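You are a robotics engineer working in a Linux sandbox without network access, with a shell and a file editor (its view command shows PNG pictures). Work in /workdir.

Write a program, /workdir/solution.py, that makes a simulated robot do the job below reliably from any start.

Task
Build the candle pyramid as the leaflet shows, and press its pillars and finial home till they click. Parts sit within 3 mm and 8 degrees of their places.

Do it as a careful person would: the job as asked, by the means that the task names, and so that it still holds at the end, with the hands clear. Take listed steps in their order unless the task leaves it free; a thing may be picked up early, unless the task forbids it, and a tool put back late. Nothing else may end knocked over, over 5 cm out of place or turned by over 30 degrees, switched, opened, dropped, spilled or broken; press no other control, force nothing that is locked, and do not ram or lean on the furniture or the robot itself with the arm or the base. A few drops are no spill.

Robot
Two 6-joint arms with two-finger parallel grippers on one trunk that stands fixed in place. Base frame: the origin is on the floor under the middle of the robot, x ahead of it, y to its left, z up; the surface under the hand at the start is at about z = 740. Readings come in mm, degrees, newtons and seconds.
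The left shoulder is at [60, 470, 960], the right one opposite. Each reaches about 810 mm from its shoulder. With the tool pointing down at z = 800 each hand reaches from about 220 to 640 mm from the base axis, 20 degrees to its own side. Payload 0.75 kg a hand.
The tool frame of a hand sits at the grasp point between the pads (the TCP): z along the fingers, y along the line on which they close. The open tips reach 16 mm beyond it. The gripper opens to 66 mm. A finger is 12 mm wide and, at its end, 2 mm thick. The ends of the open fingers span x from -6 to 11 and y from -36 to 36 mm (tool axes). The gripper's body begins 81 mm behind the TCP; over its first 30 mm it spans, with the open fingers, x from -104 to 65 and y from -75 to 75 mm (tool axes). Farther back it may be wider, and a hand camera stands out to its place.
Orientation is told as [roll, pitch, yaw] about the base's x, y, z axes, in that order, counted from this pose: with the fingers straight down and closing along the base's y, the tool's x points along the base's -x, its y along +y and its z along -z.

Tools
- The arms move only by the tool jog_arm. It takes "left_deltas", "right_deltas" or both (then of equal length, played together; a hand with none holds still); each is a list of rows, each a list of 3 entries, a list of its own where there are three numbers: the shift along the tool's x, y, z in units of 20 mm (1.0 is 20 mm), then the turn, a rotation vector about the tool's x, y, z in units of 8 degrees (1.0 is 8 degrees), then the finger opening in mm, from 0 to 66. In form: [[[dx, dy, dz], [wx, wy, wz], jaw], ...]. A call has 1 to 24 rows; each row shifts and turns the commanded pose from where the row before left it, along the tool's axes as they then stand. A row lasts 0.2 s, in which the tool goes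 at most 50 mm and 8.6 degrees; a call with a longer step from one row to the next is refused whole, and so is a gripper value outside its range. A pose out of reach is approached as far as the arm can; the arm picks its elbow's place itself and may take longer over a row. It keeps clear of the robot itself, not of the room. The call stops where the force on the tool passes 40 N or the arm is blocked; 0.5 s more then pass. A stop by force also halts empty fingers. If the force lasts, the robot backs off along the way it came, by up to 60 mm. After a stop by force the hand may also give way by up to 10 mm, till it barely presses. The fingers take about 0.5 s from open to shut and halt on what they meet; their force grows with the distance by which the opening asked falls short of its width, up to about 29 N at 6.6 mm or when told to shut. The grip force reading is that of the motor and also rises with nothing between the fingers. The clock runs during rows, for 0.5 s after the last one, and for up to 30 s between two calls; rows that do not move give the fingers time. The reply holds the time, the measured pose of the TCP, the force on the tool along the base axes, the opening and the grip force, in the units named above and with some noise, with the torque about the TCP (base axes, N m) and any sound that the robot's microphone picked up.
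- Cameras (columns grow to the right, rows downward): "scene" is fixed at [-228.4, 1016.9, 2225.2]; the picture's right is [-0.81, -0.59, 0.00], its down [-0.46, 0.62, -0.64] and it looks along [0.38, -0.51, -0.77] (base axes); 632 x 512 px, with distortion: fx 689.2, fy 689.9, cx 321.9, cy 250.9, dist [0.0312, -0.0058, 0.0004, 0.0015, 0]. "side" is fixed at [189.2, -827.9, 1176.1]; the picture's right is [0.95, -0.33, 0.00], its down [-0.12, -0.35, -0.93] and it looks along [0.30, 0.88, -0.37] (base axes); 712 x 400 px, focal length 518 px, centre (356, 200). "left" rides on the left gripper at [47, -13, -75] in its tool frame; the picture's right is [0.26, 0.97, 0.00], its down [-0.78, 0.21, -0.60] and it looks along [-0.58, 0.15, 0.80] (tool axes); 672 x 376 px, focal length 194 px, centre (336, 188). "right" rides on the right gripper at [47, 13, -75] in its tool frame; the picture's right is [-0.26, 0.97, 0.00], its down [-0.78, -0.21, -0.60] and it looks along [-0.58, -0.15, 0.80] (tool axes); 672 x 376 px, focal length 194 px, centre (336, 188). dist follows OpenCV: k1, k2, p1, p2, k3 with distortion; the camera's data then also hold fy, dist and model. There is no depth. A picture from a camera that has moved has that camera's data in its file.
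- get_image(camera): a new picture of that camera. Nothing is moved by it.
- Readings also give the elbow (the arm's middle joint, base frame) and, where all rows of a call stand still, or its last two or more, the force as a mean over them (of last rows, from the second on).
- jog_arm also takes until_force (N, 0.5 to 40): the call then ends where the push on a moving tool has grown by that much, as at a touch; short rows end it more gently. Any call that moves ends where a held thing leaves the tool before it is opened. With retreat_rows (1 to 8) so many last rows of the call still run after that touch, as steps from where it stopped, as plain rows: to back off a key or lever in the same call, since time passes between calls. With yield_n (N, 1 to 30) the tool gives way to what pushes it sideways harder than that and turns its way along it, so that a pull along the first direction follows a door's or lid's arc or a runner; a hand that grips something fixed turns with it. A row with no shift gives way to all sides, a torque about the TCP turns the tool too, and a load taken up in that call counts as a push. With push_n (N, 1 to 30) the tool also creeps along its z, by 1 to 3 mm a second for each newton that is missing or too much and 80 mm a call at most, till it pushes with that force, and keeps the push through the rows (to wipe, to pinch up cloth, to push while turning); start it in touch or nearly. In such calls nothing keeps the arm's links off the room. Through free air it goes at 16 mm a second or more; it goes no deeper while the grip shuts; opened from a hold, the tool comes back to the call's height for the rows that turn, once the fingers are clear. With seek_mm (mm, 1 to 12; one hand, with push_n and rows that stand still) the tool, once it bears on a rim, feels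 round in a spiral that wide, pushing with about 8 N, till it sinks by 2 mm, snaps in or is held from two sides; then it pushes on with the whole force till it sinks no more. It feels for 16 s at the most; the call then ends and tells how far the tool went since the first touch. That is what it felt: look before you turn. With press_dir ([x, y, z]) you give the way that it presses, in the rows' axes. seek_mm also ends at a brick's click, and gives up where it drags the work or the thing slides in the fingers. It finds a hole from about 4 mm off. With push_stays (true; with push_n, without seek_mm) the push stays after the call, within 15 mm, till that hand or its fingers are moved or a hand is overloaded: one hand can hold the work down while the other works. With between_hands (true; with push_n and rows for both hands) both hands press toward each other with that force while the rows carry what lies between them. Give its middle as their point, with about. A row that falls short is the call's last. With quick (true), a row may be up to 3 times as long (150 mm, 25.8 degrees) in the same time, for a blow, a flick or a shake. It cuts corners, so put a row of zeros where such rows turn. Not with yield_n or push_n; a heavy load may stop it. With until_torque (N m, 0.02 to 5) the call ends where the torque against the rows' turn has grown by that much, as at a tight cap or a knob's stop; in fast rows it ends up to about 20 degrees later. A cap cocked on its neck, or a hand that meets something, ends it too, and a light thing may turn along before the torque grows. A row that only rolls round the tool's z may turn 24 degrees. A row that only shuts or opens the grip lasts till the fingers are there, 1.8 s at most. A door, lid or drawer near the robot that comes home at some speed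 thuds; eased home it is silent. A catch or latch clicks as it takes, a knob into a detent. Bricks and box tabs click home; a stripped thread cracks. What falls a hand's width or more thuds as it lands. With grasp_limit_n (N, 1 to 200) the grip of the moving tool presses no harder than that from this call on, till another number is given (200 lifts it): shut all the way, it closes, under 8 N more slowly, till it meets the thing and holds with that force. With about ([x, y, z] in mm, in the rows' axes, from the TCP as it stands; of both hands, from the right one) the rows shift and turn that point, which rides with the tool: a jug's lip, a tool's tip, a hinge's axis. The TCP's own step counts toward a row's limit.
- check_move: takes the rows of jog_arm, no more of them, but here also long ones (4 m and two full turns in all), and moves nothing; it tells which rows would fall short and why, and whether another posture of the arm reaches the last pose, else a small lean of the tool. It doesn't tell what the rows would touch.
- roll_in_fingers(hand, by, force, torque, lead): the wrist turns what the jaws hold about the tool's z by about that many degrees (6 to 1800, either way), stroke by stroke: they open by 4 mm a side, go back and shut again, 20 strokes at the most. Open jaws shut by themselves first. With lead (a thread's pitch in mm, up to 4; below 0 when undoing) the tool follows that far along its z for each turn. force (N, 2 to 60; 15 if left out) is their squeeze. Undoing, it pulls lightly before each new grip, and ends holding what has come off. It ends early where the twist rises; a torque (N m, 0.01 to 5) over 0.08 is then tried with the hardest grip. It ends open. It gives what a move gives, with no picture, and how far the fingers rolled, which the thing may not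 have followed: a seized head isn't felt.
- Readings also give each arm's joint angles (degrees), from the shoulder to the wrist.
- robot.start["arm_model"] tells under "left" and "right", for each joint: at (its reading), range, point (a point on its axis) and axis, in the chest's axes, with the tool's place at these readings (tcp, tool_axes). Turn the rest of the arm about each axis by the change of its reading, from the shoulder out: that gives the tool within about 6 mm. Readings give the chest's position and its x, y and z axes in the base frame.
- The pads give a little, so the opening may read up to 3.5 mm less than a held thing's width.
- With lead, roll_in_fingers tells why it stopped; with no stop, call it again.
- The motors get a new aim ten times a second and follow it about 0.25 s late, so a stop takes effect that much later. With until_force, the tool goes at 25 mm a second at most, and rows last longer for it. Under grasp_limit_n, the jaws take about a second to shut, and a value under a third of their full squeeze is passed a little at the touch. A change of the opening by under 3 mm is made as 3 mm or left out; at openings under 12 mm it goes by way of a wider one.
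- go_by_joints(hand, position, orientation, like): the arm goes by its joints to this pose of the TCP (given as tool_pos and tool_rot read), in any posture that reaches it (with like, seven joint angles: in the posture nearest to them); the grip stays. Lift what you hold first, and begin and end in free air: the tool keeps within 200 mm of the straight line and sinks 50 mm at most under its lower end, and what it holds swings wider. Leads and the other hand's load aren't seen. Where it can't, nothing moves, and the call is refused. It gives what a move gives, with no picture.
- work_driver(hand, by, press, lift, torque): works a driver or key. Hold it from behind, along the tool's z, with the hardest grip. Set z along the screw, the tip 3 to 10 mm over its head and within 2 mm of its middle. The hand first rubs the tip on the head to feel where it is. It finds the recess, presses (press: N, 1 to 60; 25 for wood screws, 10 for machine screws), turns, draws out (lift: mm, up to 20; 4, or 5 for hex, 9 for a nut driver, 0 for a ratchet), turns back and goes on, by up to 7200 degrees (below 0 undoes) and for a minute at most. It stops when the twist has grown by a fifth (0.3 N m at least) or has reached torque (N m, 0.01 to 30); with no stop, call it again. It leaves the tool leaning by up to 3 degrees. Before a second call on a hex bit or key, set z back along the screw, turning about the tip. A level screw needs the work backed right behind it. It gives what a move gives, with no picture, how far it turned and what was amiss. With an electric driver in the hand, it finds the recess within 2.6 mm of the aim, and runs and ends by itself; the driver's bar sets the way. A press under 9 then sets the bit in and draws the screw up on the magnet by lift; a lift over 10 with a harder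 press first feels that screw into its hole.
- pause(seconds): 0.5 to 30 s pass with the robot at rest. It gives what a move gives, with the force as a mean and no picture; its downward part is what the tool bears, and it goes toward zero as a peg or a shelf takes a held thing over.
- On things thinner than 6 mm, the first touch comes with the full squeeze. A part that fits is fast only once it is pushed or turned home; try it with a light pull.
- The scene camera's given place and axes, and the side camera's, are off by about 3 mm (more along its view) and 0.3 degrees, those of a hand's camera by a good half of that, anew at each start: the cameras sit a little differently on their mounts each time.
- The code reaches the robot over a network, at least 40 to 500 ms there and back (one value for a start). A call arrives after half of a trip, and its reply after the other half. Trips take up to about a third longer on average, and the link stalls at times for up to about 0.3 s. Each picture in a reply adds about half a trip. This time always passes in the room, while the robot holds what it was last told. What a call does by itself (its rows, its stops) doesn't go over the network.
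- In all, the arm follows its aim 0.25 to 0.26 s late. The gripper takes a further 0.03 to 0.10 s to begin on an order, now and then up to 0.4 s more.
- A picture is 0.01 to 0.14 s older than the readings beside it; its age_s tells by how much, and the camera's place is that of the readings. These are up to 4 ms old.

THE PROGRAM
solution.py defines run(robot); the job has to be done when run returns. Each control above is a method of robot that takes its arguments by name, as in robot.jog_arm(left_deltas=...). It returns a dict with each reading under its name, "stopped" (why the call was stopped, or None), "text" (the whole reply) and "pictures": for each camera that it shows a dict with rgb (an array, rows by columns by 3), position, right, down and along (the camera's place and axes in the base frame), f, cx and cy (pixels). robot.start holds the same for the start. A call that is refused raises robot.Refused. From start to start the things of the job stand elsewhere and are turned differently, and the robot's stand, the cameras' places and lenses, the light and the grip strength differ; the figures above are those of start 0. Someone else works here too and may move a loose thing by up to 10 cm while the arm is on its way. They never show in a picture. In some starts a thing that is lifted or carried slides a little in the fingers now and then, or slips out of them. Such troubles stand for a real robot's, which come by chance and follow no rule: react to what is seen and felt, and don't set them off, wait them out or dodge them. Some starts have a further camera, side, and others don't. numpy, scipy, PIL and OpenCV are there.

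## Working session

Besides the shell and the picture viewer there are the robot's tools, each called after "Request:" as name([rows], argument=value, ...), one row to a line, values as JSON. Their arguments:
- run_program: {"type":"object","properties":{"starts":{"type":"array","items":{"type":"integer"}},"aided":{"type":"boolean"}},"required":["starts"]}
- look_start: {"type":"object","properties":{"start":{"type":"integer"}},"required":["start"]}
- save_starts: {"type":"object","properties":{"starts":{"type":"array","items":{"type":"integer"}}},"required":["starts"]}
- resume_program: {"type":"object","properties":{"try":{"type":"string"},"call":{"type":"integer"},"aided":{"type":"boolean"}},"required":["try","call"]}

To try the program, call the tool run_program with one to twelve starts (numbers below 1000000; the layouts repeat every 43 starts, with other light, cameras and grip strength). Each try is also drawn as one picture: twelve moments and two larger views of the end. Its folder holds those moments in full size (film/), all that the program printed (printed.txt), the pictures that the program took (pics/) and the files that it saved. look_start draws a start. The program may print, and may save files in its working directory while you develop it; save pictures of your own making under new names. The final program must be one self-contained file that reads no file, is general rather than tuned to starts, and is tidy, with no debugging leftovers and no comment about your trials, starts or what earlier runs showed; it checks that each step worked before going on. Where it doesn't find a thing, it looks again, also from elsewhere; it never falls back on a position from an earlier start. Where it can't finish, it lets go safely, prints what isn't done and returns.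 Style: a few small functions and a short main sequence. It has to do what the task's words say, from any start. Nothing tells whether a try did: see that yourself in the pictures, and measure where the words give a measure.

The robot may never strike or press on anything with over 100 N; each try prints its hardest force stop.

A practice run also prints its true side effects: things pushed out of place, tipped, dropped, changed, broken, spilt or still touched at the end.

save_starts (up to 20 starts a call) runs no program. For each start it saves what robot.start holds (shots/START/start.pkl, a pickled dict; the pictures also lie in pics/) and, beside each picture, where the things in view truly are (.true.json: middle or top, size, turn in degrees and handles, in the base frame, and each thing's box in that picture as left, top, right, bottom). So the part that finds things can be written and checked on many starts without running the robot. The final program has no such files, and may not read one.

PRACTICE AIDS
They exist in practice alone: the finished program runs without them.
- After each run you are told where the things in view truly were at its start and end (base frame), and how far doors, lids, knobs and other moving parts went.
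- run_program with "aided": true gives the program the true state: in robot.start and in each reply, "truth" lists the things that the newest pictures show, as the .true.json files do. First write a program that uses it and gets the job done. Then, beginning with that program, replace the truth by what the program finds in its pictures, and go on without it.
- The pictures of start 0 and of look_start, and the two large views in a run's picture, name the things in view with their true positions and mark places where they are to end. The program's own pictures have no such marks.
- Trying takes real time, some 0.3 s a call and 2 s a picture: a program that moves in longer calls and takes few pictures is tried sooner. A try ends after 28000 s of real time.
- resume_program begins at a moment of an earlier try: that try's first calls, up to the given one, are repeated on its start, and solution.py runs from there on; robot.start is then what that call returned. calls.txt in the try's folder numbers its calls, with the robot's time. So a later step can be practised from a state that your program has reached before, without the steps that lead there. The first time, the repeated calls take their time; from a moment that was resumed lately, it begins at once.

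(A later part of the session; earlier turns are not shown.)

```bash
cd /workdir; ls; wc -l src/*; cat src/p9_skills.py
```

```text
__pycache__
arm.pkl
armfit.py
ba.pkl
ba.py
build.py
coldata.pkl
coldata2.pkl
colours.json
colours_012.json
colours_old.json
dev0.py
dev16.py
dev17.py
devsol.py
fric.py
gain.pkl
kin.py
lib.py
pics
rec.py
runs
shots
solution.py
src
start0
tools.py
traincol.py
v
vt.py
    65 src/p1_geo.py
   117 src/p2_shapes.py
    58 src/p3_parts.txt
    99 src/p3z_nodes.py
   193 src/p4_view.py
   238 src/p5_arm.py
   296 src/p6_fit.py
   313 src/p7_plan.py
   352 src/p8_shop.py
   668 src/p9_skills.py
  2399 total
# ---------------------------------------------------------------- picking and placing

IN_HAND = (0.8, 0.3, 0.8, 1.2, 2.5, 1.2)
PLAY = {"base": (1.2, 1.2, 0, 0, 0, 0.8), "turntable": (0.2, 0.2, 0.1, 0.5, 0.5, 7), "pillar": (0, 0, 0, 0.3, 0.3, 0),
        "yoke": (0.6, 0.6, 0.1, 0.3, 0.3, 0.3), "hub": (0.3, 0.3, 0.1, 1, 1, 7)}
STANDING = ("turntable", "hub", "yoke", "candle")
SETBACKS = 3
PECKS = [(0, 0), (0, 0), (1, 0), (-1, 0), (0, 1), (0, -1), (2, 0), (-2, 0)]
PRESS_FORCES = (8, 14, 20, 25, 30, 34)


def close_in(shop, plan, part):
    """Bring the open fingers round a part under the camera's eye."""
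    arm, grip = plan.arm, plan.grip
    arm.work = part
    shop.travel(arm, exits(part.T @ grip.T)[0], grip.opening)
    for distance in (16, 0):
        view = shop.look(arm)
        log("  near", part.kind, view.scores.get(part), step_between(arm.tool.T, part.T @ grip.T))  #dev
        if distance and shop.turn_round(view, part):
            raise Trouble("it lies the other way round")
        if not shop.track(view, part):
            raise Trouble("it isn't where it was", part)
        arm.grip = grip
        arm.slide(part.T @ grip.T @ shift(0, 0, -distance))
    for allowed in (1.6, 2.2):
        if np.linalg.norm(apply(inverse(arm.tool.T), (part.T @ grip.T)[:3, 3]) * (0.8, 1.2, 0.7)) > allowed:
            arm.slide(part.T @ grip.T)
    log("  close", step_between(np.eye(4), inverse(arm.tool.T) @ part.T @ grip.T))  #dev


def back_off(arm):
    """Open the fingers and draw them back."""
    arm.set_opening(arm.grip.opening)
    arm.held = arm.grip = None
    arm.slide(exits(arm.tool.T)[0])


def grasp(shop, plan, part):
    """Shut the fingers on a part."""
    arm, grip = plan.arm, plan.grip
    if not arm:
        raise Trouble("no grip would do", part)
    close_in(shop, plan, part)
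    arm.slipped, arm.setbacks = False, 0
    arm.set_opening(0)
    log("  width", arm.width, arm.grip.width)  #dev
    if arm.empty or abs(arm.width + 1 - grip.width) > 3.5 * grip.play:
        raise Trouble("the grip missed")


def take_hold(shop, arm, part):
    """Take a grasped part to ride with the hand, centred between the fingers."""
    grip, pads = arm.grip, arm.tool.T @ arm.grip.pads
    aside = (inverse(pads) @ part.T @ grip.T @ grip.pads)[1, 3]
    T = shift(*-aside * pads[:3, 1]) @ part.T @ grip.T @ inverse(grip.held)
    shop.settle(part, arm.tool, T, np.multiply(IN_HAND, grip.play), pads)
    arm.held, part.seat = part, None


def pick(shop, plan, part):
    """Grip a part and lift it."""
    arm, stand, rest = plan.arm, part.parent, part.local
    lift = max(LIFT, ENTRY[part.kind] + 10) if shop.one("base") in part.lineage() else LIFT
    grasp(shop, plan, part)
    take_hold(shop, arm, part)
    start = arm.tool.T
    arm.slide(shift(0, 0, lift) @ start, 90, free=False)
    view = watch(shop, arm)
    if stand and not shop.track(view, stand) and pooled(view.scores, shop.family(stand))[1] < 0.12:
        arm.slide(start, 40, free=False)
        shop.settle(part, stand, stand.T @ rest, np.multiply(NUDGE, 0.3))
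        arm.held = None
        raise Trouble("its stand came along", part)


def give_up_hold(arm, reason):
    """Stop the step; the held part has to be laid down and gripped anew."""
    arm.setbacks = SETBACKS
    raise Trouble(reason)


def watch(shop, arm, target=None):
    """Look at the held part and at what it is going onto; follow it if it has slid in the fingers."""
    part, pads = arm.held, arm.tool.T @ arm.grip.pads
    shop.belief.loosen(part, np.multiply(IN_HAND, 0.2), pads)
    before = part.local  #dev
    view = shop.look(arm)
    found = not arm.empty and (shop.track(view, part) or find_in_hand(shop, view, arm))
    arm.slipped |= not found
    if arm.empty:
        raise Trouble("it slipped out of the fingers")
    if target and not found:
        give_up_hold(arm, "it has shifted in the fingers")
    if target and target.kind == "hub" and view.scores.get(target, (0,))[0] < 2 * SEEN:
        give_up_hold(arm, "it hides the hub")
    log("  held", view.scores.get(part), step_between(before @ shift(*part.shape.middle), part.local @ shift(*part.shape.middle)), arm.width, view.scores.get(target))  #dev
    if target and not shop.track(view, target):
        raise Trouble(f"the {target.kind} isn't where it was", target)
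    return view


def watch_across(shop, arm):
    """Let the other hand's camera tell how far the held part is from this hand's camera."""
    part, pads = arm.held, arm.tool.T @ arm.grip.pads
    shop.belief.loosen(part, IN_HAND, pads)
    before = inverse(shop.one("base").T) @ part.T  #dev
    with contextlib.suppress(Trouble):
        view = shop.look_across(arm, part.T[:3, 3] + 5 * UP)
        if view:
            if not shop.track(view, part):
                find_in_hand(shop, view, arm)
            d = step_between(shop.one("base").T @ before, part.T); sight = unit((part.T[:3, 3] - arm.camera.T[:3, 3]) * [1, 1, 0]); M = np.array([sight, np.cross(UP, sight), UP])  #dev
            log("  ACROSS", part.kind, view.scores.get(part), M @ d[:3], M @ d[3:])  #dev


def find_in_hand(shop, view, arm):
    """Find a held part again that has slid or swung far in the fingers."""
    part, pads = arm.held, arm.tool.T @ arm.grip.pads
    swings = [turn("y", angle) for angle in (0, 20, -20, 45, -45)] + [turn("x", angle) for angle in (20, -20)]
    for drop, swing in itertools.product((0, 8, 16), swings):
        T = shift(0, 0, -drop) @ pads @ swing @ inverse(pads) @ part.T
        if shop.try_moved(view, part, inverse(part.T) @ T, SLIP, pads):
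            return True
    return False


def hand_over(shop, giver, seats):
    """Let the other hand take a roughly held vane by its root; returns the hand that then holds the vane."""
    part, taker = giver.held, shop.other(giver)
    obstacles, hold = shop.obstacles(part), inverse(part.local)
    plan = plan_onward(taker, part, seats, obstacles,
                       lambda grip: tightness(hands_apart(hold, giver.grip.opening, grip) - HANDS_APART / 2))
    log("  onward", round(plan.cost, 2), plan.arm and (plan.grip.T[:3, 2], hands_apart(hold, giver.grip.opening, plan.grip)))  #dev
    meeting = plan_meeting(giver, taker, plan.grip, obstacles) if plan.arm else None
    if meeting is None:
        return giver
    shop.travel(giver, meeting @ hold)
    watch(shop, giver)
    grasp(shop, plan, part)
    take_hold(shop, taker, part)
    giver.held = None
    back_off(giver)
    view = shop.look(giver)
    shop.track(view, part)
    log("  given", view.scores.get(part))  #dev
    watch(shop, taker)
    return taker


def carry(shop, arm, places, target):
    """Bring the held part over the place that suits the hold best; returns its index and the part's turn there."""
    part = arm.held
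    height = ENTRY[part.kind] + HOVER if target else LIFT
    visits = Visits(arm, arm.grip.but(T=inverse(part.local)), part, equal_poses(part, places), height)
    end = visits.best(shop.obstacles(part))[1]
    if end is None:
        return None
    k = min(range(len(places)), key=lambda k: np.linalg.norm(places[k][:3, 3] - end[:3, 3]))
    log("  carry", k, arm.joints_for(end @ inverse(part.local)).round())  #dev
    shop.travel(arm, end @ shift(0, 0, height) @ inverse(part.local))
    watch(shop, arm, target)
    return k, inverse(places[k]) @ end


def thread(shop, arm, target, place, mouth, last):
    """Get the held part into the mouth of a hole that lies this high over its place, in light pecks.

    A peck goes down in stages, each with the lag that shows a block. Through the last mouth it goes to the bottom.
    """
    part, felt = arm.held, 0.0
    stages = [(4, 2.6), (8.5, 3.5)] if mouth > 12 else [(4, 2.6)]
    stages += [(mouth + 2.5, 8 if part.kind in PRESS_GRIPS else 6)] * last

    def move(aim, speed=80, free=False):
        """Move the part's foot to this offset from the mouth; returns by how much it misses that."""
        goal = shift(*aim) @ place() @ shift(0, 0, mouth)
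        if np.linalg.norm((goal - part.T)[:2, 3]) > 7:
            raise Trouble("its place has moved")
        arm.slide(goal @ inverse(part.local), speed, free)
        log("  at", aim, step_between(goal, part.T), arm.force)  #dev
        return part.T[:3, 3] - goal[:3, 3]
    for peck, (ahead, across) in enumerate(PECKS):
        sight = unit((part.T[:3, 3] - arm.camera.T[:3, 3]) * [1, 1, 0])
        aim = ahead * sight + across * np.cross(UP, sight) + felt * UP
        for tries, height in enumerate((7, 3.5, 3, 2.6, 2.6, 2.6)):
            miss = move(aim + UP * height, free=height + mouth > ENTRY[part.kind])
            if tries < 2:
                watch(shop, arm, target)
                if not tries and peck in (1, 4):
                    watch_across(shop, arm)
                miss = (part.T - place() @ shift(0, 0, mouth))[:3, 3] - aim
            if tries and np.linalg.norm(miss[:2]) < 0.45 + 0.1 * tries:
                break
        if all(move(aim - UP * depth, 40)[2] < lag for depth, lag in stages):
            return
        felt = float(np.clip((part.T - place())[2, 3] - mouth - 0.3, 0, 3.5))
        log("  BLOCKED", part.kind, (ahead, across), round((part.T - place())[2, 3] - mouth, 1))  #dev
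        unsettle(shop)
    raise Trouble("it doesn't go in")


def let_go(shop, arm, part):
    """Leave a part where it is taken to be; returns whether it is then seen there."""
    arm.held = None
    back_off(arm)
    view = shop.look(arm)
    seen = shop.track(view, part)
    log("  left", view.scores.get(part), seen)  #dev
    return seen


def unsettle(shop):
    """Allow for the pyramid having been moved a little by a touch."""
    for body in shop.family(shop.one("base")):
        shop.belief.loosen(body, PLAY.get(body.kind, np.zeros(6)))


def holder(shop, part):
    return next((arm for arm in shop.arms if arm.held is part), None)


def set_down(shop, part, places):
    """Take a held part to one of some places on the table, or else put it down as it is held."""
    arm = holder(shop, part)
    chosen = carry(shop, arm, places, None)
    if not chosen:
        places = places_as_held(shop, part)
        chosen = carry(shop, arm, places, None)
    if not chosen:
        raise Trouble("there is no place to put it down")
    place = places[chosen[0]] @ chosen[1]
    arm.slide(shift(0, 0, 6) @ place @ inverse(part.local), 80)
    arm.slide(shift(0, 0, -3) @ place @ inverse(part.local), 40, free=False)
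    shop.settle(part, None, part.T, (1, 1, 1, 3, 3, 3), shift(*part.middle))
    if not let_go(shop, arm, part):
        raise Trouble("it didn't stay where it was put", part)


def free_spots(shop, part):
    """A few spots for a part that are well clear of the other things."""
    xy = np.mgrid[300:620:20, -480:481:20].reshape(2, -1).T
    others = np.vstack([apply(body.T, body.shape.skin(8)[0]) for body in shop.bodies if body is not part])
    room = cKDTree(others[others[:, 2] > BOARD_Z + 1, :2]).query(xy)[0] - part.shape.radius
    ways = 0.9 * part.shape.radius * (np.array(list(np.ndindex(3, 3))) - 1)
    floors = [floor_heights(shop.bodies, xy + way) for way in ways]
    room[(np.ptp(floors, axis=0) > 0) | (floors[4] > BOARD_Z) | ~shop.on_table(xy, part.shape.radius + 15)] = -1
    worth = np.minimum(room, 50) + np.minimum(np.linalg.norm(xy - shop.one("base").T[:2, 3], axis=1), 260) / 3
    worth -= np.linalg.norm(xy - part.middle[:2], axis=1) / 15 + np.abs(xy[:, 0] - 420) / 10
    spots = []
    for _ in range(3):
        k = np.where(room > 4, worth, -np.inf).argmax()
        spots += [shift(*xy[k], floors[4][k])] if room[k] > 4 else []
        room[np.linalg.norm(xy - xy[k], axis=1) < 90] = -1
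    return spots


def resting_places(shop, part):
    """Poses in which a part could be put down and would stay."""
    places = [spot @ T for spot in free_spots(shop, part) for T in resting_poses(part.kind, 45)]
    if part.kind == "vane":
        return [T for T in places if T[2, 1] < -0.95]
    return [T for T in places if (T[2, 2] > 0.99) == (part.kind in STANDING) or part.kind == "finial"]


def places_as_held(shop, part):
    """Poses in which a held part or the fingertips would just touch the table, with the hand pointing down."""
    places = []
    for heading, tilt, roll in itertools.product(range(0, 360, 45), (0, 25), (-35, 0, 35)):
        tool = tool_pose(0, 0, 0, heading, tilt) @ turn("x", roll)
        T = tool @ part.local
        low = min(apply(T, part.shape.vertices)[:, 2].min(), apply(tool, hand_shape(40).vertices)[:, 2].min() - 4)
        places.append(shift(*-apply(T, part.shape.middle)[:2], -low) @ T)
    return [spot @ T for spot in free_spots(shop, part) for T in places]


def plan_aside(shop, part, places, *more):
    """The best plan for laying a part in one of some places, by any grip, if these further things stood in the way."""
    obstacles = Obstacles([body for body in shop.bodies if body is not part] + list(more))
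    return plan_transfer(shop.arms, part, places, obstacles, GRIPS[part.kind] + ROUGH_GRIPS.get(part.kind, []))


def lay_handier(shop, part, seats):
    """Lay a part down so that it can better be taken to a seat; returns whether there was such a way."""
    obstacles, places = shop.obstacles(*shop.all(part.kind)), resting_places(shop, part)
    costs = np.array([plan_transfer(shop.arms, Body(part.kind, T), seats, obstacles).cost for T in places])
    handy = [T for T, cost in zip(places, costs) if cost < min(costs.min() + 1.5, AWKWARD)]
    for options in (handy, places) if handy else ():
        plan = plan_aside(shop, part, options)
        log("  handier", len(options), "of", len(places), costs.min().round(1), round(plan.cost, 2), plan.arm and plan.grip.width)  #dev
        if plan.cost < (AWKWARD + 2 if options is handy else np.inf):
            pick(shop, plan, part)
            set_down(shop, part, options)
            return True
    return False


def stand_up(shop, part):
    """Stand a lying part on its foot, or else lay it handier for that."""
    places = [T for T in resting_places(shop, part) if T[2, 2] > 0.99]
    plan = plan_aside(shop, part, places)
    log("  stand up", round(plan.cost, 2), plan.arm and (plan.arm.side, (plan.grip.T @ plan.grip.pads)[:3, 3], plan.grip.T[:3, 2]))  #dev
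    if plan.cost < AWKWARD or not lay_handier(shop, part, places):
        pick(shop, plan, part)
        set_down(shop, part, places)


def hemmed_in(shop, part):
    """Whether a loose part can be taken now, but hardly once the pyramid stands beside it."""
< truncated lines 353-385 >
...l": ("hub", [shift(0, 0, 19)]),
}


def seat_pose(shop, kind, k):
    """Where a part of this kind belongs, as the things that hold it now stand."""
    parent, seats = SEATS[kind]
    T = shop.one(parent).T @ seats[k]
    if kind == "yoke":
        a, b = (apply(pillar.T, UP * 114) for pillar in sorted(shop.all("pillar"), key=lambda pillar: pillar.seat))
        return shift(*(a + b) / 2) @ turn("z", bearing(a - b))
    if kind == "spindle":
        axis = apply(shop.one("yoke").T, UP * 5) - T[:3, 3]
        return pose(T[:3, 3], Rotation.align_vectors([axis], [T[:3, 2]])[0].as_matrix() @ T[:3, :3])
    return T


def free_seats(shop, kind):
    return [k for k in range(len(SEATS[kind][1])) if all(part.seat != k for part in shop.all(kind))]


def sits(shop, part, k):
    """Whether a part is where it belongs."""
    x, y, z = apply(inverse(seat_pose(shop, part.kind, k)), part.T[:3, 3])
    tilt = angle_between(seat_pose(shop, part.kind, k)[:3, 2], part.T[:3, 2])
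    log("SITS", part.kind, np.array([x, y, z, tilt]))  #dev
    return math.hypot(x, y) < 2.5 and z < (5 if part.kind in PRESS_GRIPS else 2.5) and tilt < 6.5


def seat_poses(shop, kind):
    return [seat_pose(shop, kind, k) for k in free_seats(shop, kind)]


def best_plan(shop, parts):
    """The part that is best taken to a free seat next, and the plan for it."""
    seats = seat_poses(shop, parts[0].kind)
    plans = [(part, plan_transfer(shop.arms, part, seats, shop.obstacles(part))) for part in parts]
    return min(plans, key=lambda option: option[1].cost)


def turn_rotor(shop, cost):
    """Turn the rotor to where the next step, whose cost this tells, isn't awkward; returns whether there was such a way."""
    hub = shop.one("hub")
    vanes = [vane for vane in shop.all("vane") if vane.seat is not None]
    for angle in (30, -30, 60, -60, 90, -90, 120, -120) if vanes else ():
        with turned_by(hub, angle):
            if cost() > AWKWARD:
                continue
        step = float(np.clip(angle, -60, 60))
        spin = hub.T @ turn("z", step) @ inverse(hub.T)
        plans = [(vane, plan_transfer(shop.arms, vane, [spin @ vane.T], shop.obstacles(*vanes), ROOT_GRIPS))
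                 for vane in vanes]
        vane, plan = min(plans, key=lambda option: option[1].cost)
        log("  rotor", angle, plan.cost)  #dev
        if plan.arm:
            close_in(shop, plan, vane)
            arm = plan.arm
            arm.set_opening(plan.grip.width + 4)
            arc = [hub.T @ turn("z", share * step) @ vane.local @ plan.grip.T for share in np.linspace(0, 1, 9)[1:]]
            arm.follow([arm.joints_for(T) for T in arc], 40, free=False)
            hub.local = hub.local @ turn("z", step)
            unsettle(shop)
            back_off(arm)
            shop.track(shop.look(arm), hub)
            return True
    return False


def take_to_pass(shop, vanes):
    """Pick up a loose vane that the other hand can then put in, or turn the rotor for that; returns whether there was a way."""
    plans = [(vane, plan_transfer(shop.arms, vane, [vane.T], shop.obstacles(vane), passing_grips())) for vane in vanes]
    vane, plan = min(plans, key=lambda option: option[1].cost)
    log("PASS", round(plan.cost, 2), plan.arm and (plan.arm.side, plan.grip.width, (plan.grip.T @ plan.grip.pads)[:3, 3], (vane.T @ plan.grip.T)[:3, 2], plan.grip.play))  #dev
    if plan.cost > 2 * AWKWARD:
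        return False

    def onward():
        return plan_onward(shop.other(plan.arm), vane, seat_poses(shop, "vane"), shop.obstacles(vane)).cost
    if onward() < AWKWARD or not turn_rotor(shop, onward):
        pick(shop, plan, vane)
    return True


def take_vane(shop, vanes):
    """Pick up one of these vanes, or else make one handier to take; returns whether there was a way."""
    vane, plan = best_plan(shop, vanes)
    log("PLAN vane", plan.arm and plan.arm.side, round(plan.cost, 2), *([(plan.grip.T @ plan.grip.pads)[:3, 3], plan.grip.T[:3, 2], plan.arm.joints_for(vane.T @ plan.grip.T).round()] if plan.arm else []))  #dev
    loose = [vane for vane in vanes if not vane.parent]
    if plan.cost > AWKWARD:
        if loose and take_to_pass(shop, loose) or turn_rotor(shop, lambda: best_plan(shop, vanes)[1].cost):
            return True
    if plan.cost < AWKWARD + 3:
        pick(shop, plan, vane)
        return True
    for vane in vanes:
        places = resting_places(shop, vane)
        if (plan := plan_aside(shop, vane, places)).arm:
            log("  aside", round(plan.cost, 2), plan.grip.width)  #dev
            pick(shop, plan, vane)
            set_down(shop, vane, places)
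            return True
    return False


def take_next(shop, parts):
    """Pick up one of these like parts, or else make one handier to take; returns whether there was a way."""
    kind = parts[0].kind
    if kind == "vane":
        return take_vane(shop, parts)
    part, plan = best_plan(shop, parts)
    log("PLAN", kind, plan.arm and plan.arm.side, round(plan.cost, 2), *([(plan.grip.T @ plan.grip.pads)[:3, 3], plan.grip.T[:3, 2], plan.arm.joints_for(part.T @ plan.grip.T).round()] if plan.arm else []))  #dev
    if plan.cost > AWKWARD and any(lay_handier(shop, other, seat_poses(shop, kind)) for other in parts):
        return True
    if plan.arm:
        pick(shop, plan, part)
    return plan.arm is not None


def put_in(shop, arm):
    """Put the held part into a free seat, or else lay it down."""
    part, entry = arm.held, ENTRY[arm.held.kind]
    target, free = shop.one(SEATS[part.kind][0]), free_seats(shop, part.kind)
    if part.kind == "vane" and arm.grip.rough and arm.setbacks < SETBACKS:
        arm = hand_over(shop, arm, seat_poses(shop, part.kind))
    chosen = not arm.grip.rough and arm.setbacks < SETBACKS and carry(shop, arm, seat_poses(shop, part.kind), target)
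    if not chosen:
        return lay_aside(shop, part)
    k, spin = free[chosen[0]], chosen[1]

    def place():
        return seat_pose(shop, part.kind, k) @ spin
    if part.kind == "spindle":
        thread(shop, arm, shop.one("yoke"), place, entry, last=False)
    thread(shop, arm, target, place, 19.5 if part.kind == "spindle" else entry, last=True)
    proud = 1.5 * (part.kind in PRESS_GRIPS and not part.clicked)
    lean = 0.4 if part.kind in ("spindle", "yoke") else 1.5
    shop.settle(part, shop.one("yoke") if part.kind == "spindle" else target, place() @ shift(0, 0, proud),
                (0.4, 0.4, 1 + proud / 2, lean, lean, lean), place() @ shift(0, 0, entry))
    unsettle(shop)
    if not let_go(shop, arm, part):
        raise Trouble("it didn't stay in its place", part)
    if not sits(shop, part, k):
        raise Trouble("it doesn't sit right")
    part.seat = k


def fit_part(shop, parts):
    """Put one of these like parts into its place, unless it is there already."""
    if not any(arm.held for arm in shop.arms):
        for part, k in itertools.product(parts, free_seats(shop, parts[0].kind)):
            if shop.one("base") in part.lineage() and sits(shop, part, k):
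                part.seat = k
                return
        lying = [part for part in parts if part.T[2, 2] < 0.9]
        if lying and lying[0].kind == "finial":
            stand_up(shop, lying[0])
        elif not any(take_next(shop, some) for some in (lying, [part for part in parts if part not in lying]) if some):
            raise Trouble("no grip would do", parts[0])
    for arm in [arm for arm in shop.arms if arm.held]:
        put_in(shop, arm)


def press_home(shop, part):
    """Press a pillar or the finial down till it clicks."""
    plan = plan_transfer(shop.arms, part, [part.T], shop.obstacles(part), PRESS_GRIPS[part.kind])
    log("PRESS", part.kind, plan.arm and plan.arm.side, round(plan.cost, 2), *([plan.grip.T[:3, 2], plan.arm.joints_for(part.T @ plan.grip.T).round()] if plan.arm else []))  #dev
    if not plan.arm:
        raise Trouble("no grip would do")
    arm = plan.arm
    close_in(shop, plan, part)
    shop.belief.loosen(part, (0.4, 0.4, 2, 1, 1, 0))
    unsettle(shop)
    arm.set_opening(0 if part.kind == "pillar" else 5)
    log("  width", arm.width)  #dev
    if arm.width > EMPTY:
        arm.push_down(PRESS_FORCES, 9)
    back_off(arm)
    shop.track(shop.look(arm), part)
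    sits(shop, part, part.seat)  #dev
    if not part.clicked:
        raise Trouble("it didn't click")


def base_spot(shop):
    """A place for the base that both arms reach well, and to which it can be slid clear of the other things."""
    xy = np.mgrid[330:600:6, -120:140:6].reshape(2, -1).T
    xy = xy[shop.on_table(xy, 102)]
    ways = np.linspace(xy, shop.one("base").T[:2, 3], 8, endpoint=False)
    cost = sum((np.maximum(np.linalg.norm(xy - SHOULDERS[side][:2], axis=1) - easy, 0) / 50) ** 2
               for side, easy in (("left", 520), ("right", 560)))
    for body in shop.bodies:
        if body.kind != "base":
            gaps = cKDTree(apply(body.T, body.shape.skin(8)[0])[:, :2]).query(ways)[0] - 98
            cost += 10 * np.maximum(10 - gaps.min(0), 0) + (body.kind not in SUPPORTS) * np.maximum(60 - gaps[0], 0) / 20
    return xy[cost.argmin()]


def place_base(shop, base):
    """Slide the base, which is too heavy to lift at arm's length, to where both arms can build on it."""
    spot = base_spot(shop)
    if np.linalg.norm(base.T[:2, 3] - spot) > 20 or abs(bearing(base.T[:3, 0]) % 180 - 135) > 25:
        places = [shift(*spot, TABLE_Z) @ turn("z", yaw) for yaw in (-45, -37, -53)]
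        plan = plan_transfer(shop.arms, base, places, shop.obstacles(base))
        grasp(shop, plan, base)
        arm, hold = plan.arm, inverse(base.T) @ plan.arm.tool.T
        end = min(equal_poses(base, places), key=lambda T: strain(arm.joints_for(T @ hold)))
        log("  slide", arm.side, step_between(base.T, end), arm.joints_for(end @ hold).round())  #dev
        try:
            arm.slide(shift(0, 0, 4) @ end @ hold, 80, free=False)
        finally:
            shop.settle(base, None, laid_flat(arm.tool.T @ inverse(hold)), np.multiply(FLAT, (0.3, 0.3, 1, 1, 1, 2)))
        log("  slid", step_between(end @ hold, arm.tool.T), arm.force)  #dev
        if not let_go(shop, arm, base):
            raise Trouble("it didn't stay where it was put", base)
    base.seat = 0


def next_step(shop):
    """The first step of the leaflet that isn't done: its name, a function and what that works on."""
    base = shop.one("base")
    if len(shop.family(base)) == 1:
        if base.seat is None:
            return "the base", place_base, base
        for part in shop.all("vane") + shop.all("finial") if not holder(shop, shop.one("turntable")) else ():
            if holder(shop, part) or hemmed_in(shop, part):
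                return "making room for the pyramid", lay_aside, part
    for kind in SEATS:
        if kind in DEV.get("skip", ()):  #dev
            continue  #dev
        loose = [part for part in shop.all(kind) if part.seat is None]
        for part in shop.all(kind):
            if kind in PRESS_GRIPS and part.seat is not None and not part.clicked:
                return f"the click of {kind} {len(shop.all(kind)) - len(loose)}", press_home, part
        if loose:
            return f"{kind} {len(shop.all(kind)) - len(loose) + 1}", fit_part, loose
    return None


def recover(shop, suspect):
    """Get the hands clear after some trouble, and look for what may have got lost."""
    suspects = [suspect] if suspect and not holder(shop, suspect) else []
    for arm in sorted(shop.arms, key=lambda arm: arm.held is not None):
        with contextlib.suppress(Trouble):
            if arm.held and arm.empty:
                suspects.append(arm.held)
                shop.lose(arm.held)
                arm.held = None
            if arm.held:
                arm.setbacks += 1
                threaded = arm.held.kind == "spindle" and np.linalg.norm((arm.held.T - shop.one("base").T)[:2, 3]) < 20
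                arm.slide(shift(0, 0, max(25, threaded * (YOKE_TOP + 12 - arm.held.T[2, 3]))) @ arm.tool.T, 80, free=False)
            elif arm.grip:
                back_off(arm)
    for body in suspects:
        shop.look_again(body)


def build(shop):
    """Work through the leaflet; returns the name of the step that couldn't be done, if any."""
    tries = collections.Counter()
    while step := next_step(shop):
        name, action, subject = step
        tries[name] += 1
        dev_step(shop, name)  #dev
        if tries[name] > TRIES or not shop.find_missing():
            return name
        try:
            action(shop, subject)
        except Trouble as trouble:
            log("TROUBLE", name, trouble)  #dev
            recover(shop, trouble.suspect)
    return None


def inspect(shop):
    """Look at the pyramid from all round; returns the parts that aren't seen in their places."""
    parts = [body for body in shop.things if body.kind in SEATS and body.seat is not None]
    shares = collections.defaultdict(list)
    for view in shop.look_at(shop.one("base").T[:3, 3] + UP * 110, 210, shop.arms):
        for kind in ("turntable", "hub"):
            shop.track(view, shop.one(kind))
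        for part, (count, share) in matches(view, shop.around(view.arm), parts).items():
            shares[part] += [share] if count >= SEEN else []
    log("INSPECT", [(part.kind, np.round(shares[part], 2)) for part in parts])  #dev
    return [part for part in parts if max(shares[part], default=1) < BORNE_OUT or not sits(shop, part, part.seat)]


def mend(shop):
    """Put back small parts that have come out of place; returns what is still amiss, if anything."""
    amiss = inspect(shop)
    if amiss and all(part.kind in ("fir", "toadstool", "snowman", "candle", "vane") for part in amiss):
        for part in amiss:
            part.seat = None
            shop.look_again(part)
        if undone := build(shop):
            return undone
        amiss = inspect(shop)
    return ", ".join(f"the seat of a {part.kind}" for part in amiss)


def clear_hands(shop):
    """Lay down what is still held, and take the hands away."""
    for arm in shop.arms:
        with contextlib.suppress(Trouble):
            if arm.held:
                lay_aside(shop, arm.held)
        with contextlib.suppress(Trouble):
            if arm.grip:
                back_off(arm)
        with contextlib.suppress(Trouble):
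            shop.go(arm, own_side(arm, *PARKED))


def find_things(shop):
    """Survey the table, if need be again from elsewhere; returns whether that worked."""
    for offset in ((0, 0, 0, 0, 0), (-20, 30, 30, 10, 5)):
        with contextlib.suppress(Trouble):
            shop.survey(offset)
            return shop.find_missing()
    return False


def run(robot):
    shop = Workshop(robot)
    undone = build(shop) or mend(shop) if find_things(shop) else "finding all the parts"
    clear_hands(shop)
    print(f"Not done: {undone}, and what comes after." if undone else "The pyramid is built.")
```

```bash
cd /workdir; sed -n 350,388p src/p9_skills.py; cat src/p8_shop.py
```

```text
    if kind == "yoke":
        a, b = (apply(pillar.T, UP * 114) for pillar in sorted(shop.all("pillar"), key=lambda pillar: pillar.seat))
        return shift(*(a + b) / 2) @ turn("z", bearing(a - b))
    if kind == "spindle":
        axis = apply(shop.one("yoke").T, UP * 5) - T[:3, 3]
        return pose(T[:3, 3], Rotation.align_vectors([axis], [T[:3, 2]])[0].as_matrix() @ T[:3, :3])
    return T


def free_seats(shop, kind):
    return [k for k in range(len(SEATS[kind][1])) if all(part.seat != k for part in shop.all(kind))]


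def sits(shop, part, k):
    """Whether a part is where it belongs."""
    x, y, z = apply(inverse(seat_pose(shop, part.kind, k)), part.T[:3, 3])
    tilt = angle_between(seat_pose(shop, part.kind, k)[:3, 2], part.T[:3, 2])
    log("SITS", part.kind, np.array([x, y, z, tilt]))  #dev
    return math.hypot(x, y) < 2.5 and z < (5 if part.kind in PRESS_GRIPS else 2.5) and tilt < 6.5


def seat_poses(shop, kind):
    return [seat_pose(shop, kind, k) for k in free_seats(shop, kind)]


def best_plan(shop, parts):
    """The part that is best taken to a free seat next, and the plan for it."""
    seats = seat_poses(shop, parts[0].kind)
    plans = [(part, plan_transfer(shop.arms, part, seats, shop.obstacles(part))) for part in parts]
    return min(plans, key=lambda option: option[1].cost)


def turn_rotor(shop, cost):
    """Turn the rotor to where the next step, whose cost this tells, isn't awkward; returns whether there was such a way."""
    hub = shop.one("hub")
    vanes = [vane for vane in shop.all("vane") if vane.seat is not None]
    for angle in (30, -30, 60, -60, 90, -90, 120, -120) if vanes else ():
        with turned_by(hub, angle):
            if cost() > AWKWARD:
# ---------------------------------------------------------------- the workshop

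LOOSE_KINDS = ["base", "turntable", "hub"] + ["vane"] * 6 + ["fir", "toadstool", "snowman", "finial"]
ON_STANDS = {
    "right board": [("candle", shift(*at)) for at in CANDLE_STANDS] + [("pillar", shift(*at)) for at in PILLAR_STANDS]
    + [("spindle", shift(*SPINDLE_STAND))],
    "left board": [("yoke", shift(0, 0, 8))],
}
SURVEY = [(370, 155, 945, -15, -10), (330, 165, 945, -30, 0), (500, 240, 945, -100, -35),
          (550, 430, 950, -105, -20), (385, 570, 945, -90, 25), (315, 550, 945, -65, 50)]
PARKED = (300, 500, 990, -20, 10)
LEAFLET_FOOT = 5.0
FLAT = (10, 10, 0.05, 0.02, 0.02, 3)
ROUGHLY = (2.5, 2.5, 1, 3, 3, 3)
NUDGE = (5, 5, 2, 8, 8, 8)
SLIP = (4, 0.4, 6, 3, 12, 3)
SEEN, BORNE_OUT, WELL_BORNE_OUT = 18, 0.27, 0.42


def own_side(arm, x, y, z, heading, tilt):
    """The tool pose that is given for the left arm, mirrored for the right one."""
    sign = 1 if arm.side == "left" else -1
    return tool_pose(x, sign * y, z, sign * heading, tilt)


def laid_flat(T):
    return shift(*T[:2, 3], TABLE_Z) @ turn("z", bearing(T[:3, 0]))


def pooled(scores, bodies):
    """How many edge points of these bodies a view should show, and the share that it bears out."""
    counts, shares = np.array([scores.get(body, (0, 0.0)) for body in bodies]).T
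    return counts.sum(), counts @ shares / max(counts.sum(), 1)


@contextlib.contextmanager
def turned_by(body, angle):
    before = body.local
    body.local = before @ turn("z", angle)
    try:
        yield
    finally:
        body.local = before


class Workshop:
    """The two arms, and what is known of the things on the table."""

    def __init__(self, robot):
        self.belief = Belief()
        self.arms = [Arm(robot, side, self.belief) for side in ("right", "left")]
        self.things, self.missing, self.outline = [], [], None

    @property
    def bodies(self):
        """The things whose places are known."""
        return [body for body in self.things if not any(link in self.missing for link in body.lineage())]

    def all(self, kind):
        return [body for body in self.things if body.kind == kind]

    def one(self, kind):
        return self.all(kind)[0]

    def other(self, arm):
        return self.arms[1 - self.arms.index(arm)]

    def around(self, arm):
        """All that an arm's camera may see."""
        return self.bodies + arm.fingers + self.other(arm).fingers + [self.other(arm).palm]

    def obstacles(self, *without):
        """All known things but these, and what sits on them."""
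        return Obstacles([body for body in self.bodies if not any(link in without for link in body.lineage())])

    def in_the_way(self, arm):
        """All that a hand and its load have to keep clear of."""
        return Obstacles([body for body in self.around(arm) if body.parent is not arm.tool])

    def settle(self, body, parent, T, sigma, frame=None):
        """Take a thing to be at this pose, on this parent."""
        self.belief.attach(body, parent, T, sigma, frame)
        if body in self.missing:
            self.missing.remove(body)
        if body not in self.things:
            self.things.append(body)
        return body

    def lose(self, body):
        body.local, body.parent, body.seat, body.clicked = body.T, None, None, False
        if body not in self.missing:
            self.missing.append(body)

    def travel(self, arm, T, opening=None):
        """Move a hand to a pose round the known things, after the other one has got out of the way."""
        other = self.other(arm)
        if abs(other.tool.T[1, 3]) < 420 and not other.held:
            self.go(other, own_side(other, *PARKED))
        if opening is not None:
            arm.opening = opening
        self.go(arm, T)

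    def go(self, arm, T):
        goal = arm.joints_for(T)
        path = Way(arm, goal, self.in_the_way(arm)).path()
        if path is None:
            raise Trouble("no free way")
        arm.follow(path)

    def fit(self, view, wanted):
        """Correct the belief by a view of these bodies; returns how well it shows each of them."""
        bodies = self.around(view.arm)
        refine(self.belief, view, view.arm.camera, bodies, wanted)
        return matches(view, bodies, wanted)

    def look(self, arm):
        """Take a picture and correct the belief by the things that are where they were thought to be."""
        view = arm.view(arm.picture(), arm.q)
        wanted = [body for body in self.bodies if body.kind != "leaflet"
                  and np.linalg.norm(body.middle - view.T[:3, 3]) < 300 + body.shape.radius] + arm.fingers
        saved = self.belief.save()
        view.scores = self.fit(view, wanted)
        doubted = [body for body, (count, share) in view.scores.items() if count >= SEEN and share < BORNE_OUT]
        if doubted:
            self.belief.restore(saved)
            self.fit(view, [body for body in wanted if body not in doubted])
            view.scores = matches(view, self.around(arm), wanted)
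        dev_look(self, arm, view, doubted)  #dev
        return view

    def family(self, body):
        """A body and all that it carries."""
        return [other for other in self.bodies if body in other.lineage()] or [body]

    def confirm(self, view, body, sigma, frame=None):
        """Whether a view doesn't speak against a body, if need be after letting it have moved within these spreads."""
        count, share = pooled(view.scores, self.family(body))
        if count < SEEN or share > WELL_BORNE_OUT:
            return True
        return self.try_moved(view, body, np.eye(4), sigma, frame) or share > BORNE_OUT

    def try_moved(self, view, body, change, sigma, frame=None):
        """Take a body to have moved by about this change, if the view then fits clearly better."""
        family = self.family(body)
        saved, before = self.belief.save(), pooled(view.scores, family)[1]
        body.local = body.local @ change
        self.belief.loosen(body, sigma, frame)
        scores = self.fit(view, family)
        count, share = pooled(scores, family)
        log("moved?", body.kind, count, round(before, 2), "->", round(share, 2), "YES" * int(share > max(before + 0.04, 0.31) + 4 / (count + 1)), step_between(saved[1][self.belief.nodes.index(body)]["local"], body.local))  #dev
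        if share > max(before + 0.04, 0.31) + 4 / (count + 1):
            view.scores.update(scores)
            return True
        self.belief.restore(saved)
        view.T = view.arm.camera.T
        return False

    def follow_spin(self, view, body):
        """Find out whether a round body has spun; by whole steps of its pattern only if what it carries is missed."""
        family, period = self.family(body), PERIODS[body.kind]

        def scores(yaw):
            with turned_by(body, yaw):
                return matches(view, self.around(view.arm), family, 2.0).values()

        def shown(yaw):
            return sum(count * (share - 0.3) for count, share in scores(yaw))
        count, share = pooled(view.scores, family)
        if count >= SEEN and share < 0.55:
            yaw = max(range(-period // 2, period // 2, 5), key=shown)
            if len(family) > 1 and any(count > 3 * SEEN and share < 0.25 for count, share in scores(yaw)):
                yaw = max(range(yaw, yaw + 360, period), key=shown)
            if yaw:
                self.try_moved(view, body, turn("z", yaw), (0.3, 0.3, 0.1, 0.5, 0.5, 3))

    def track(self, view, body):
        """Whether a view bears out a body, after allowing for it and what carries it to have shifted or turned."""
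        for arm in self.arms:
            if arm.held is body:
                return self.confirm(view, body, SLIP, arm.tool.T @ arm.grip.pads)
        root = body.lineage()[-1]
        steady = root.kind not in SUPPORTS or self.confirm(view, root, np.multiply(FLAT, 0.7))
        for link in body.lineage():
            if link.kind in ("turntable", "hub") or self.family(link) == self.all("base"):
                self.follow_spin(view, link)
        if body.kind in SUPPORTS or pooled(view.scores, self.family(body))[0] < SEEN:
            return steady
        return self.confirm(view, body, np.multiply(NUDGE, 0.5 if body.parent else 1), shift(*body.middle))

    def turn_round(self, view, body):
        """Whether a view shows a loose thing to lie the other way round; if so, it is taken to lie that way."""
        if body.parent or body.kind not in TWINS:
            return False
        others, views = [other for other in self.bodies if other is not body], self.placed([view])
        same, score = best_fit(body.kind, [body.T], views, others)
        found, score = better_twin(same, score, views, others, 0.25)
        if found is same or score < GOOD_FIT:
            return False
        self.settle(body, None, found.T, ROUGHLY, shift(*found.middle))
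        return True

    def look_at(self, point, distance, arms=None):
        """Views of a point from several sides, each as soon as it is taken."""
        for arm in arms or [min(self.arms, key=lambda arm: np.linalg.norm(arm.stand.T[:3, 3] - point))]:
            for swing, tilt in ((-45, 5), (0, -15), (45, 5)):
                T = tool_pose(0, 0, 0, bearing(point - arm.stand.T[:3, 3]) + swing, tilt)
                stops = [shift(*point - T[:3, :3] @ [-0.7 * way, 0, 0.7 * way] + UP * rise) @ T
                         for way, rise in ((distance, 0), (distance, 50), (1.5 * distance, 0), (distance, 110))]
                obstacles = self.obstacles(arm.held)
                stop = next((T for T in stops if strain(arm.joints_for(T)) < 3 and hand_clearance(arm, T, obstacles) > 20), None)
                if stop is not None:
                    with contextlib.suppress(Trouble):
                        self.travel(arm, stop, None if arm.held else 66)
                        yield self.look(arm)

    def look_across(self, arm, point):
        """The other hand's view of a point near a hand, from across that hand's line of sight; None if there is none."""
        other, obstacles = self.other(arm), self.in_the_way(self.other(arm))
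        sight, stops, costs = bearing(point - arm.camera.T[:3, 3]), [], []
        for heading, slope, distance, swing, tilt in itertools.product(
                range(0, 360, 15), (25, 35, 45), (170, 210, 260), (-40, -20, 0, 20, 40), (0, 20, 40)):
            eye = point - distance * tool_pose(0, 0, 0, heading, 90 - slope)[:3, 2]
            stops.append(tool_pose(*eye, heading + swing, tilt) @ shift(*-other.camera.local[:3, 3]))
            costs.append(distance / 60 + abs(swing) / 40 + 5 * math.cos(math.radians(heading - sight)) ** 2)

        def hindrance(k):
            line = np.linspace(point, apply(stops[k], other.camera.local[:3, 3]), 60)[7:]
            free = all(body.shape.gaps(apply(inverse(body.T), line), 3).min() > 2
                       for body in self.around(other) if body not in [arm.held] + other.fingers)
            free &= hand_shape(66).gaps(apply(inverse(stops[k]), line[np.linalg.norm(line - line[-1], axis=1) > 30])).min() > 6
            return 0.0 if free and hand_clearance(other, stops[k] @ shift(-15, 0, 15), obstacles) > 20 \
                and hand_clearance(other, stops[k], obstacles) > 20 else np.inf
        cost, k = cheapest(costs + strain(other.joints_for(np.array(stops))), hindrance, 1)
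        log("  across", round(cost, 1), k is not None and (round(bearing(point - apply(stops[k], other.camera.local[:3, 3])) - sight), stops[k][:3, 3].round()))  #dev
        if cost > 9:
            return None
        if np.linalg.norm(other.tool.T[:3, 3] - stops[k][:3, 3]) > 10:
            other.opening = 66
            self.go(other, stops[k])
        return self.look(other)

    def look_again(self, body):
        """Look from several sides where a thing last was; if it is gone, search the table round there."""
        x, y = np.clip(body.middle[:2], (280, -520), (620, 520))
        root, views = body.lineage()[-1], []
        for view in self.look_at(np.array([x, y, TABLE_Z if body in self.missing else body.middle[2]]), 200):
            views.append(view)
            if view.scores.get(body, (0,))[0] >= SEEN and self.track(view, body):
                return
        if views:
            self.lose(body if any(pooled(view.scores, self.family(root))[1] > 0.2 for view in views) else root)
            self.search(views, (x - 200, x + 200, y - 200, y + 200))

    def find_missing(self):
        """Search all over the table for the missing things; returns whether none is left missing."""
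        for distance in (200, 140):
            if self.missing:
                spots = [(x, y, TABLE_Z) for y in (-400, -150, 150, 400) for x in (350, 560)]
                self.search([view for spot in spots for view in self.look_at(np.array(spot), distance)])
        return not self.missing

    def survey(self, offset):
        """Look over the table with both hands, calibrate the arms and find the things."""
        self.things = [Body(kind, np.eye(4)) for kind in LOOSE_KINDS]
        self.missing = list(self.things)
        right, left = self.arms
        left.follow([left.joints_for(own_side(left, 330, 260, 1000, -30, 0))])
        views = []
        for arm in self.arms:
            shots = []
            for stop in SURVEY:
                arm.follow([arm.joints_for(own_side(arm, *np.add(stop, offset)))])
                shots.append((arm.picture(), arm.q))
            arm.gain = table_gain([picture for picture, _ in shots])
            views += [arm.view(*shot) for shot in shots]
        for arm in self.arms:
            self.find_board(arm, [view for view in views if view.arm is arm])
        self.outline = Sweep(self.placed(views), self.bodies, (100, 900, -900, 900), 1).table_outline()
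        self.search([view for view in views if view.arm is left], (200, 800, -300, 340), ["base"])
        for view in views[::-1]:
            own = self.one(view.arm.side + " board")
            self.refit(view, [body for body in self.bodies if own not in body.lineage()])
        self.find_leaflet(self.placed(views))
        self.find_standing_vanes(views)
        self.search(views)

    def refit(self, view, wanted):
        """Correct the belief by an earlier view."""
        now = view.arm.q
        view.arm.assume(view.q)
        scores = self.fit(view, wanted)
        view.arm.assume(now)
        return scores

    @staticmethod
    def placed(views):
        return [view.arm.place(view) for view in views]

    def find_board(self, arm, views):
        """Find the board on an arm's side, and calibrate the arm on it."""
        kind = arm.side + " board"
        area = (200, 780, 0, 640) if arm.side == "left" else (200, 780, -660, 0)
        board = Body(kind, np.eye(4))
        for body in [board] + [Body(part, at, board) for part, at in ON_STANDS[kind]]:
            self.settle(body, body.parent, body.T, (0.4, 0.4, 0.1, 0.7, 0.7, 0.5))
        saved = self.belief.save()
        for T in Sweep(views, [], area, 3).guesses(kind, 4):
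            self.belief.restore(saved)
            self.settle(board, None, T, np.multiply(FLAT, (2, 2, 1, 1, 1, 1.7)))
            scores = [pooled(self.refit(view, self.family(board) + arm.fingers), self.family(board)) for view in views]
            log(kind, [round(share, 2) for _, share in scores])  #dev
            if np.median([share for _, share in scores]) > 0.33:
                return
        self.belief.restore(saved)
        raise Trouble(f"the {kind} isn't in sight")

    def find_leaflet(self, views):
        guess = Sweep(views, self.bodies, (520, 920, -350, 400)).guesses("leaflet", 1)[0]
        guesses = [shift(x, 0, LEAFLET_FOOT) @ laid_flat(guess) @ turn("z", share * bearing(guess[:3, 0]))
                   for x in (0, -15, -30) for share in (0, -1)]
        self.things.append(best_fit("leaflet", guesses, views, self.bodies)[0])

    def find_standing_vanes(self, views):
        board = self.one("left board")
        for vane, stand in zip(self.all("vane"), VANE_STANDS):
            found, score = best_fit("vane", [board.T @ stand], views, self.bodies)
            log("stand", round(score, 2), step_between(np.eye(4), inverse(board.T @ stand) @ found.T))  #dev
            if score > GOOD_FIT and np.abs(step_between(board.T @ stand, found.T)).max() < 8:
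                self.settle(vane, board, board.T @ stand, (1, 0.5, 1.2, 2, 2, 2))

    def on_table(self, xy, margin):
        """Whether places lie on the table, in front of the leaflet."""
        free = depth_inside(self.outline, xy) > margin
        for leaflet in self.all("leaflet"):
            x, y = np.moveaxis((xy - leaflet.T[:2, 3]) @ leaflet.T[:2, :2], -1, 0)
            free &= (x < -margin) | (np.abs(y) > 215 + margin)
        return free

    def search(self, views, area=SEARCH_AREA, kinds=None):
        """Look for the missing things in these views."""
        sweep = Sweep(self.placed(views), self.bodies, area)
        for body in [body for body in self.missing if kinds is None or body.kind in kinds]:
            sweep.allowed = self.on_table(sweep.xy, 80 if body.kind == "base" else 0)
            found = sweep.locate(body.kind, views, self.bodies)
            log("found", body.kind, found and found.middle.round(), found and found.T[2, :3].round(2))  #dev
            if found and body.kind in SUPPORTS:
                flipped = found.T[:3, 0] @ body.T[:3, 0] < 0
                self.settle(body, None, laid_flat(found.T) @ turn("z", 180 * flipped), FLAT)
            elif found:
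                self.settle(body, None, found.T, ROUGHLY, shift(*found.middle))
```

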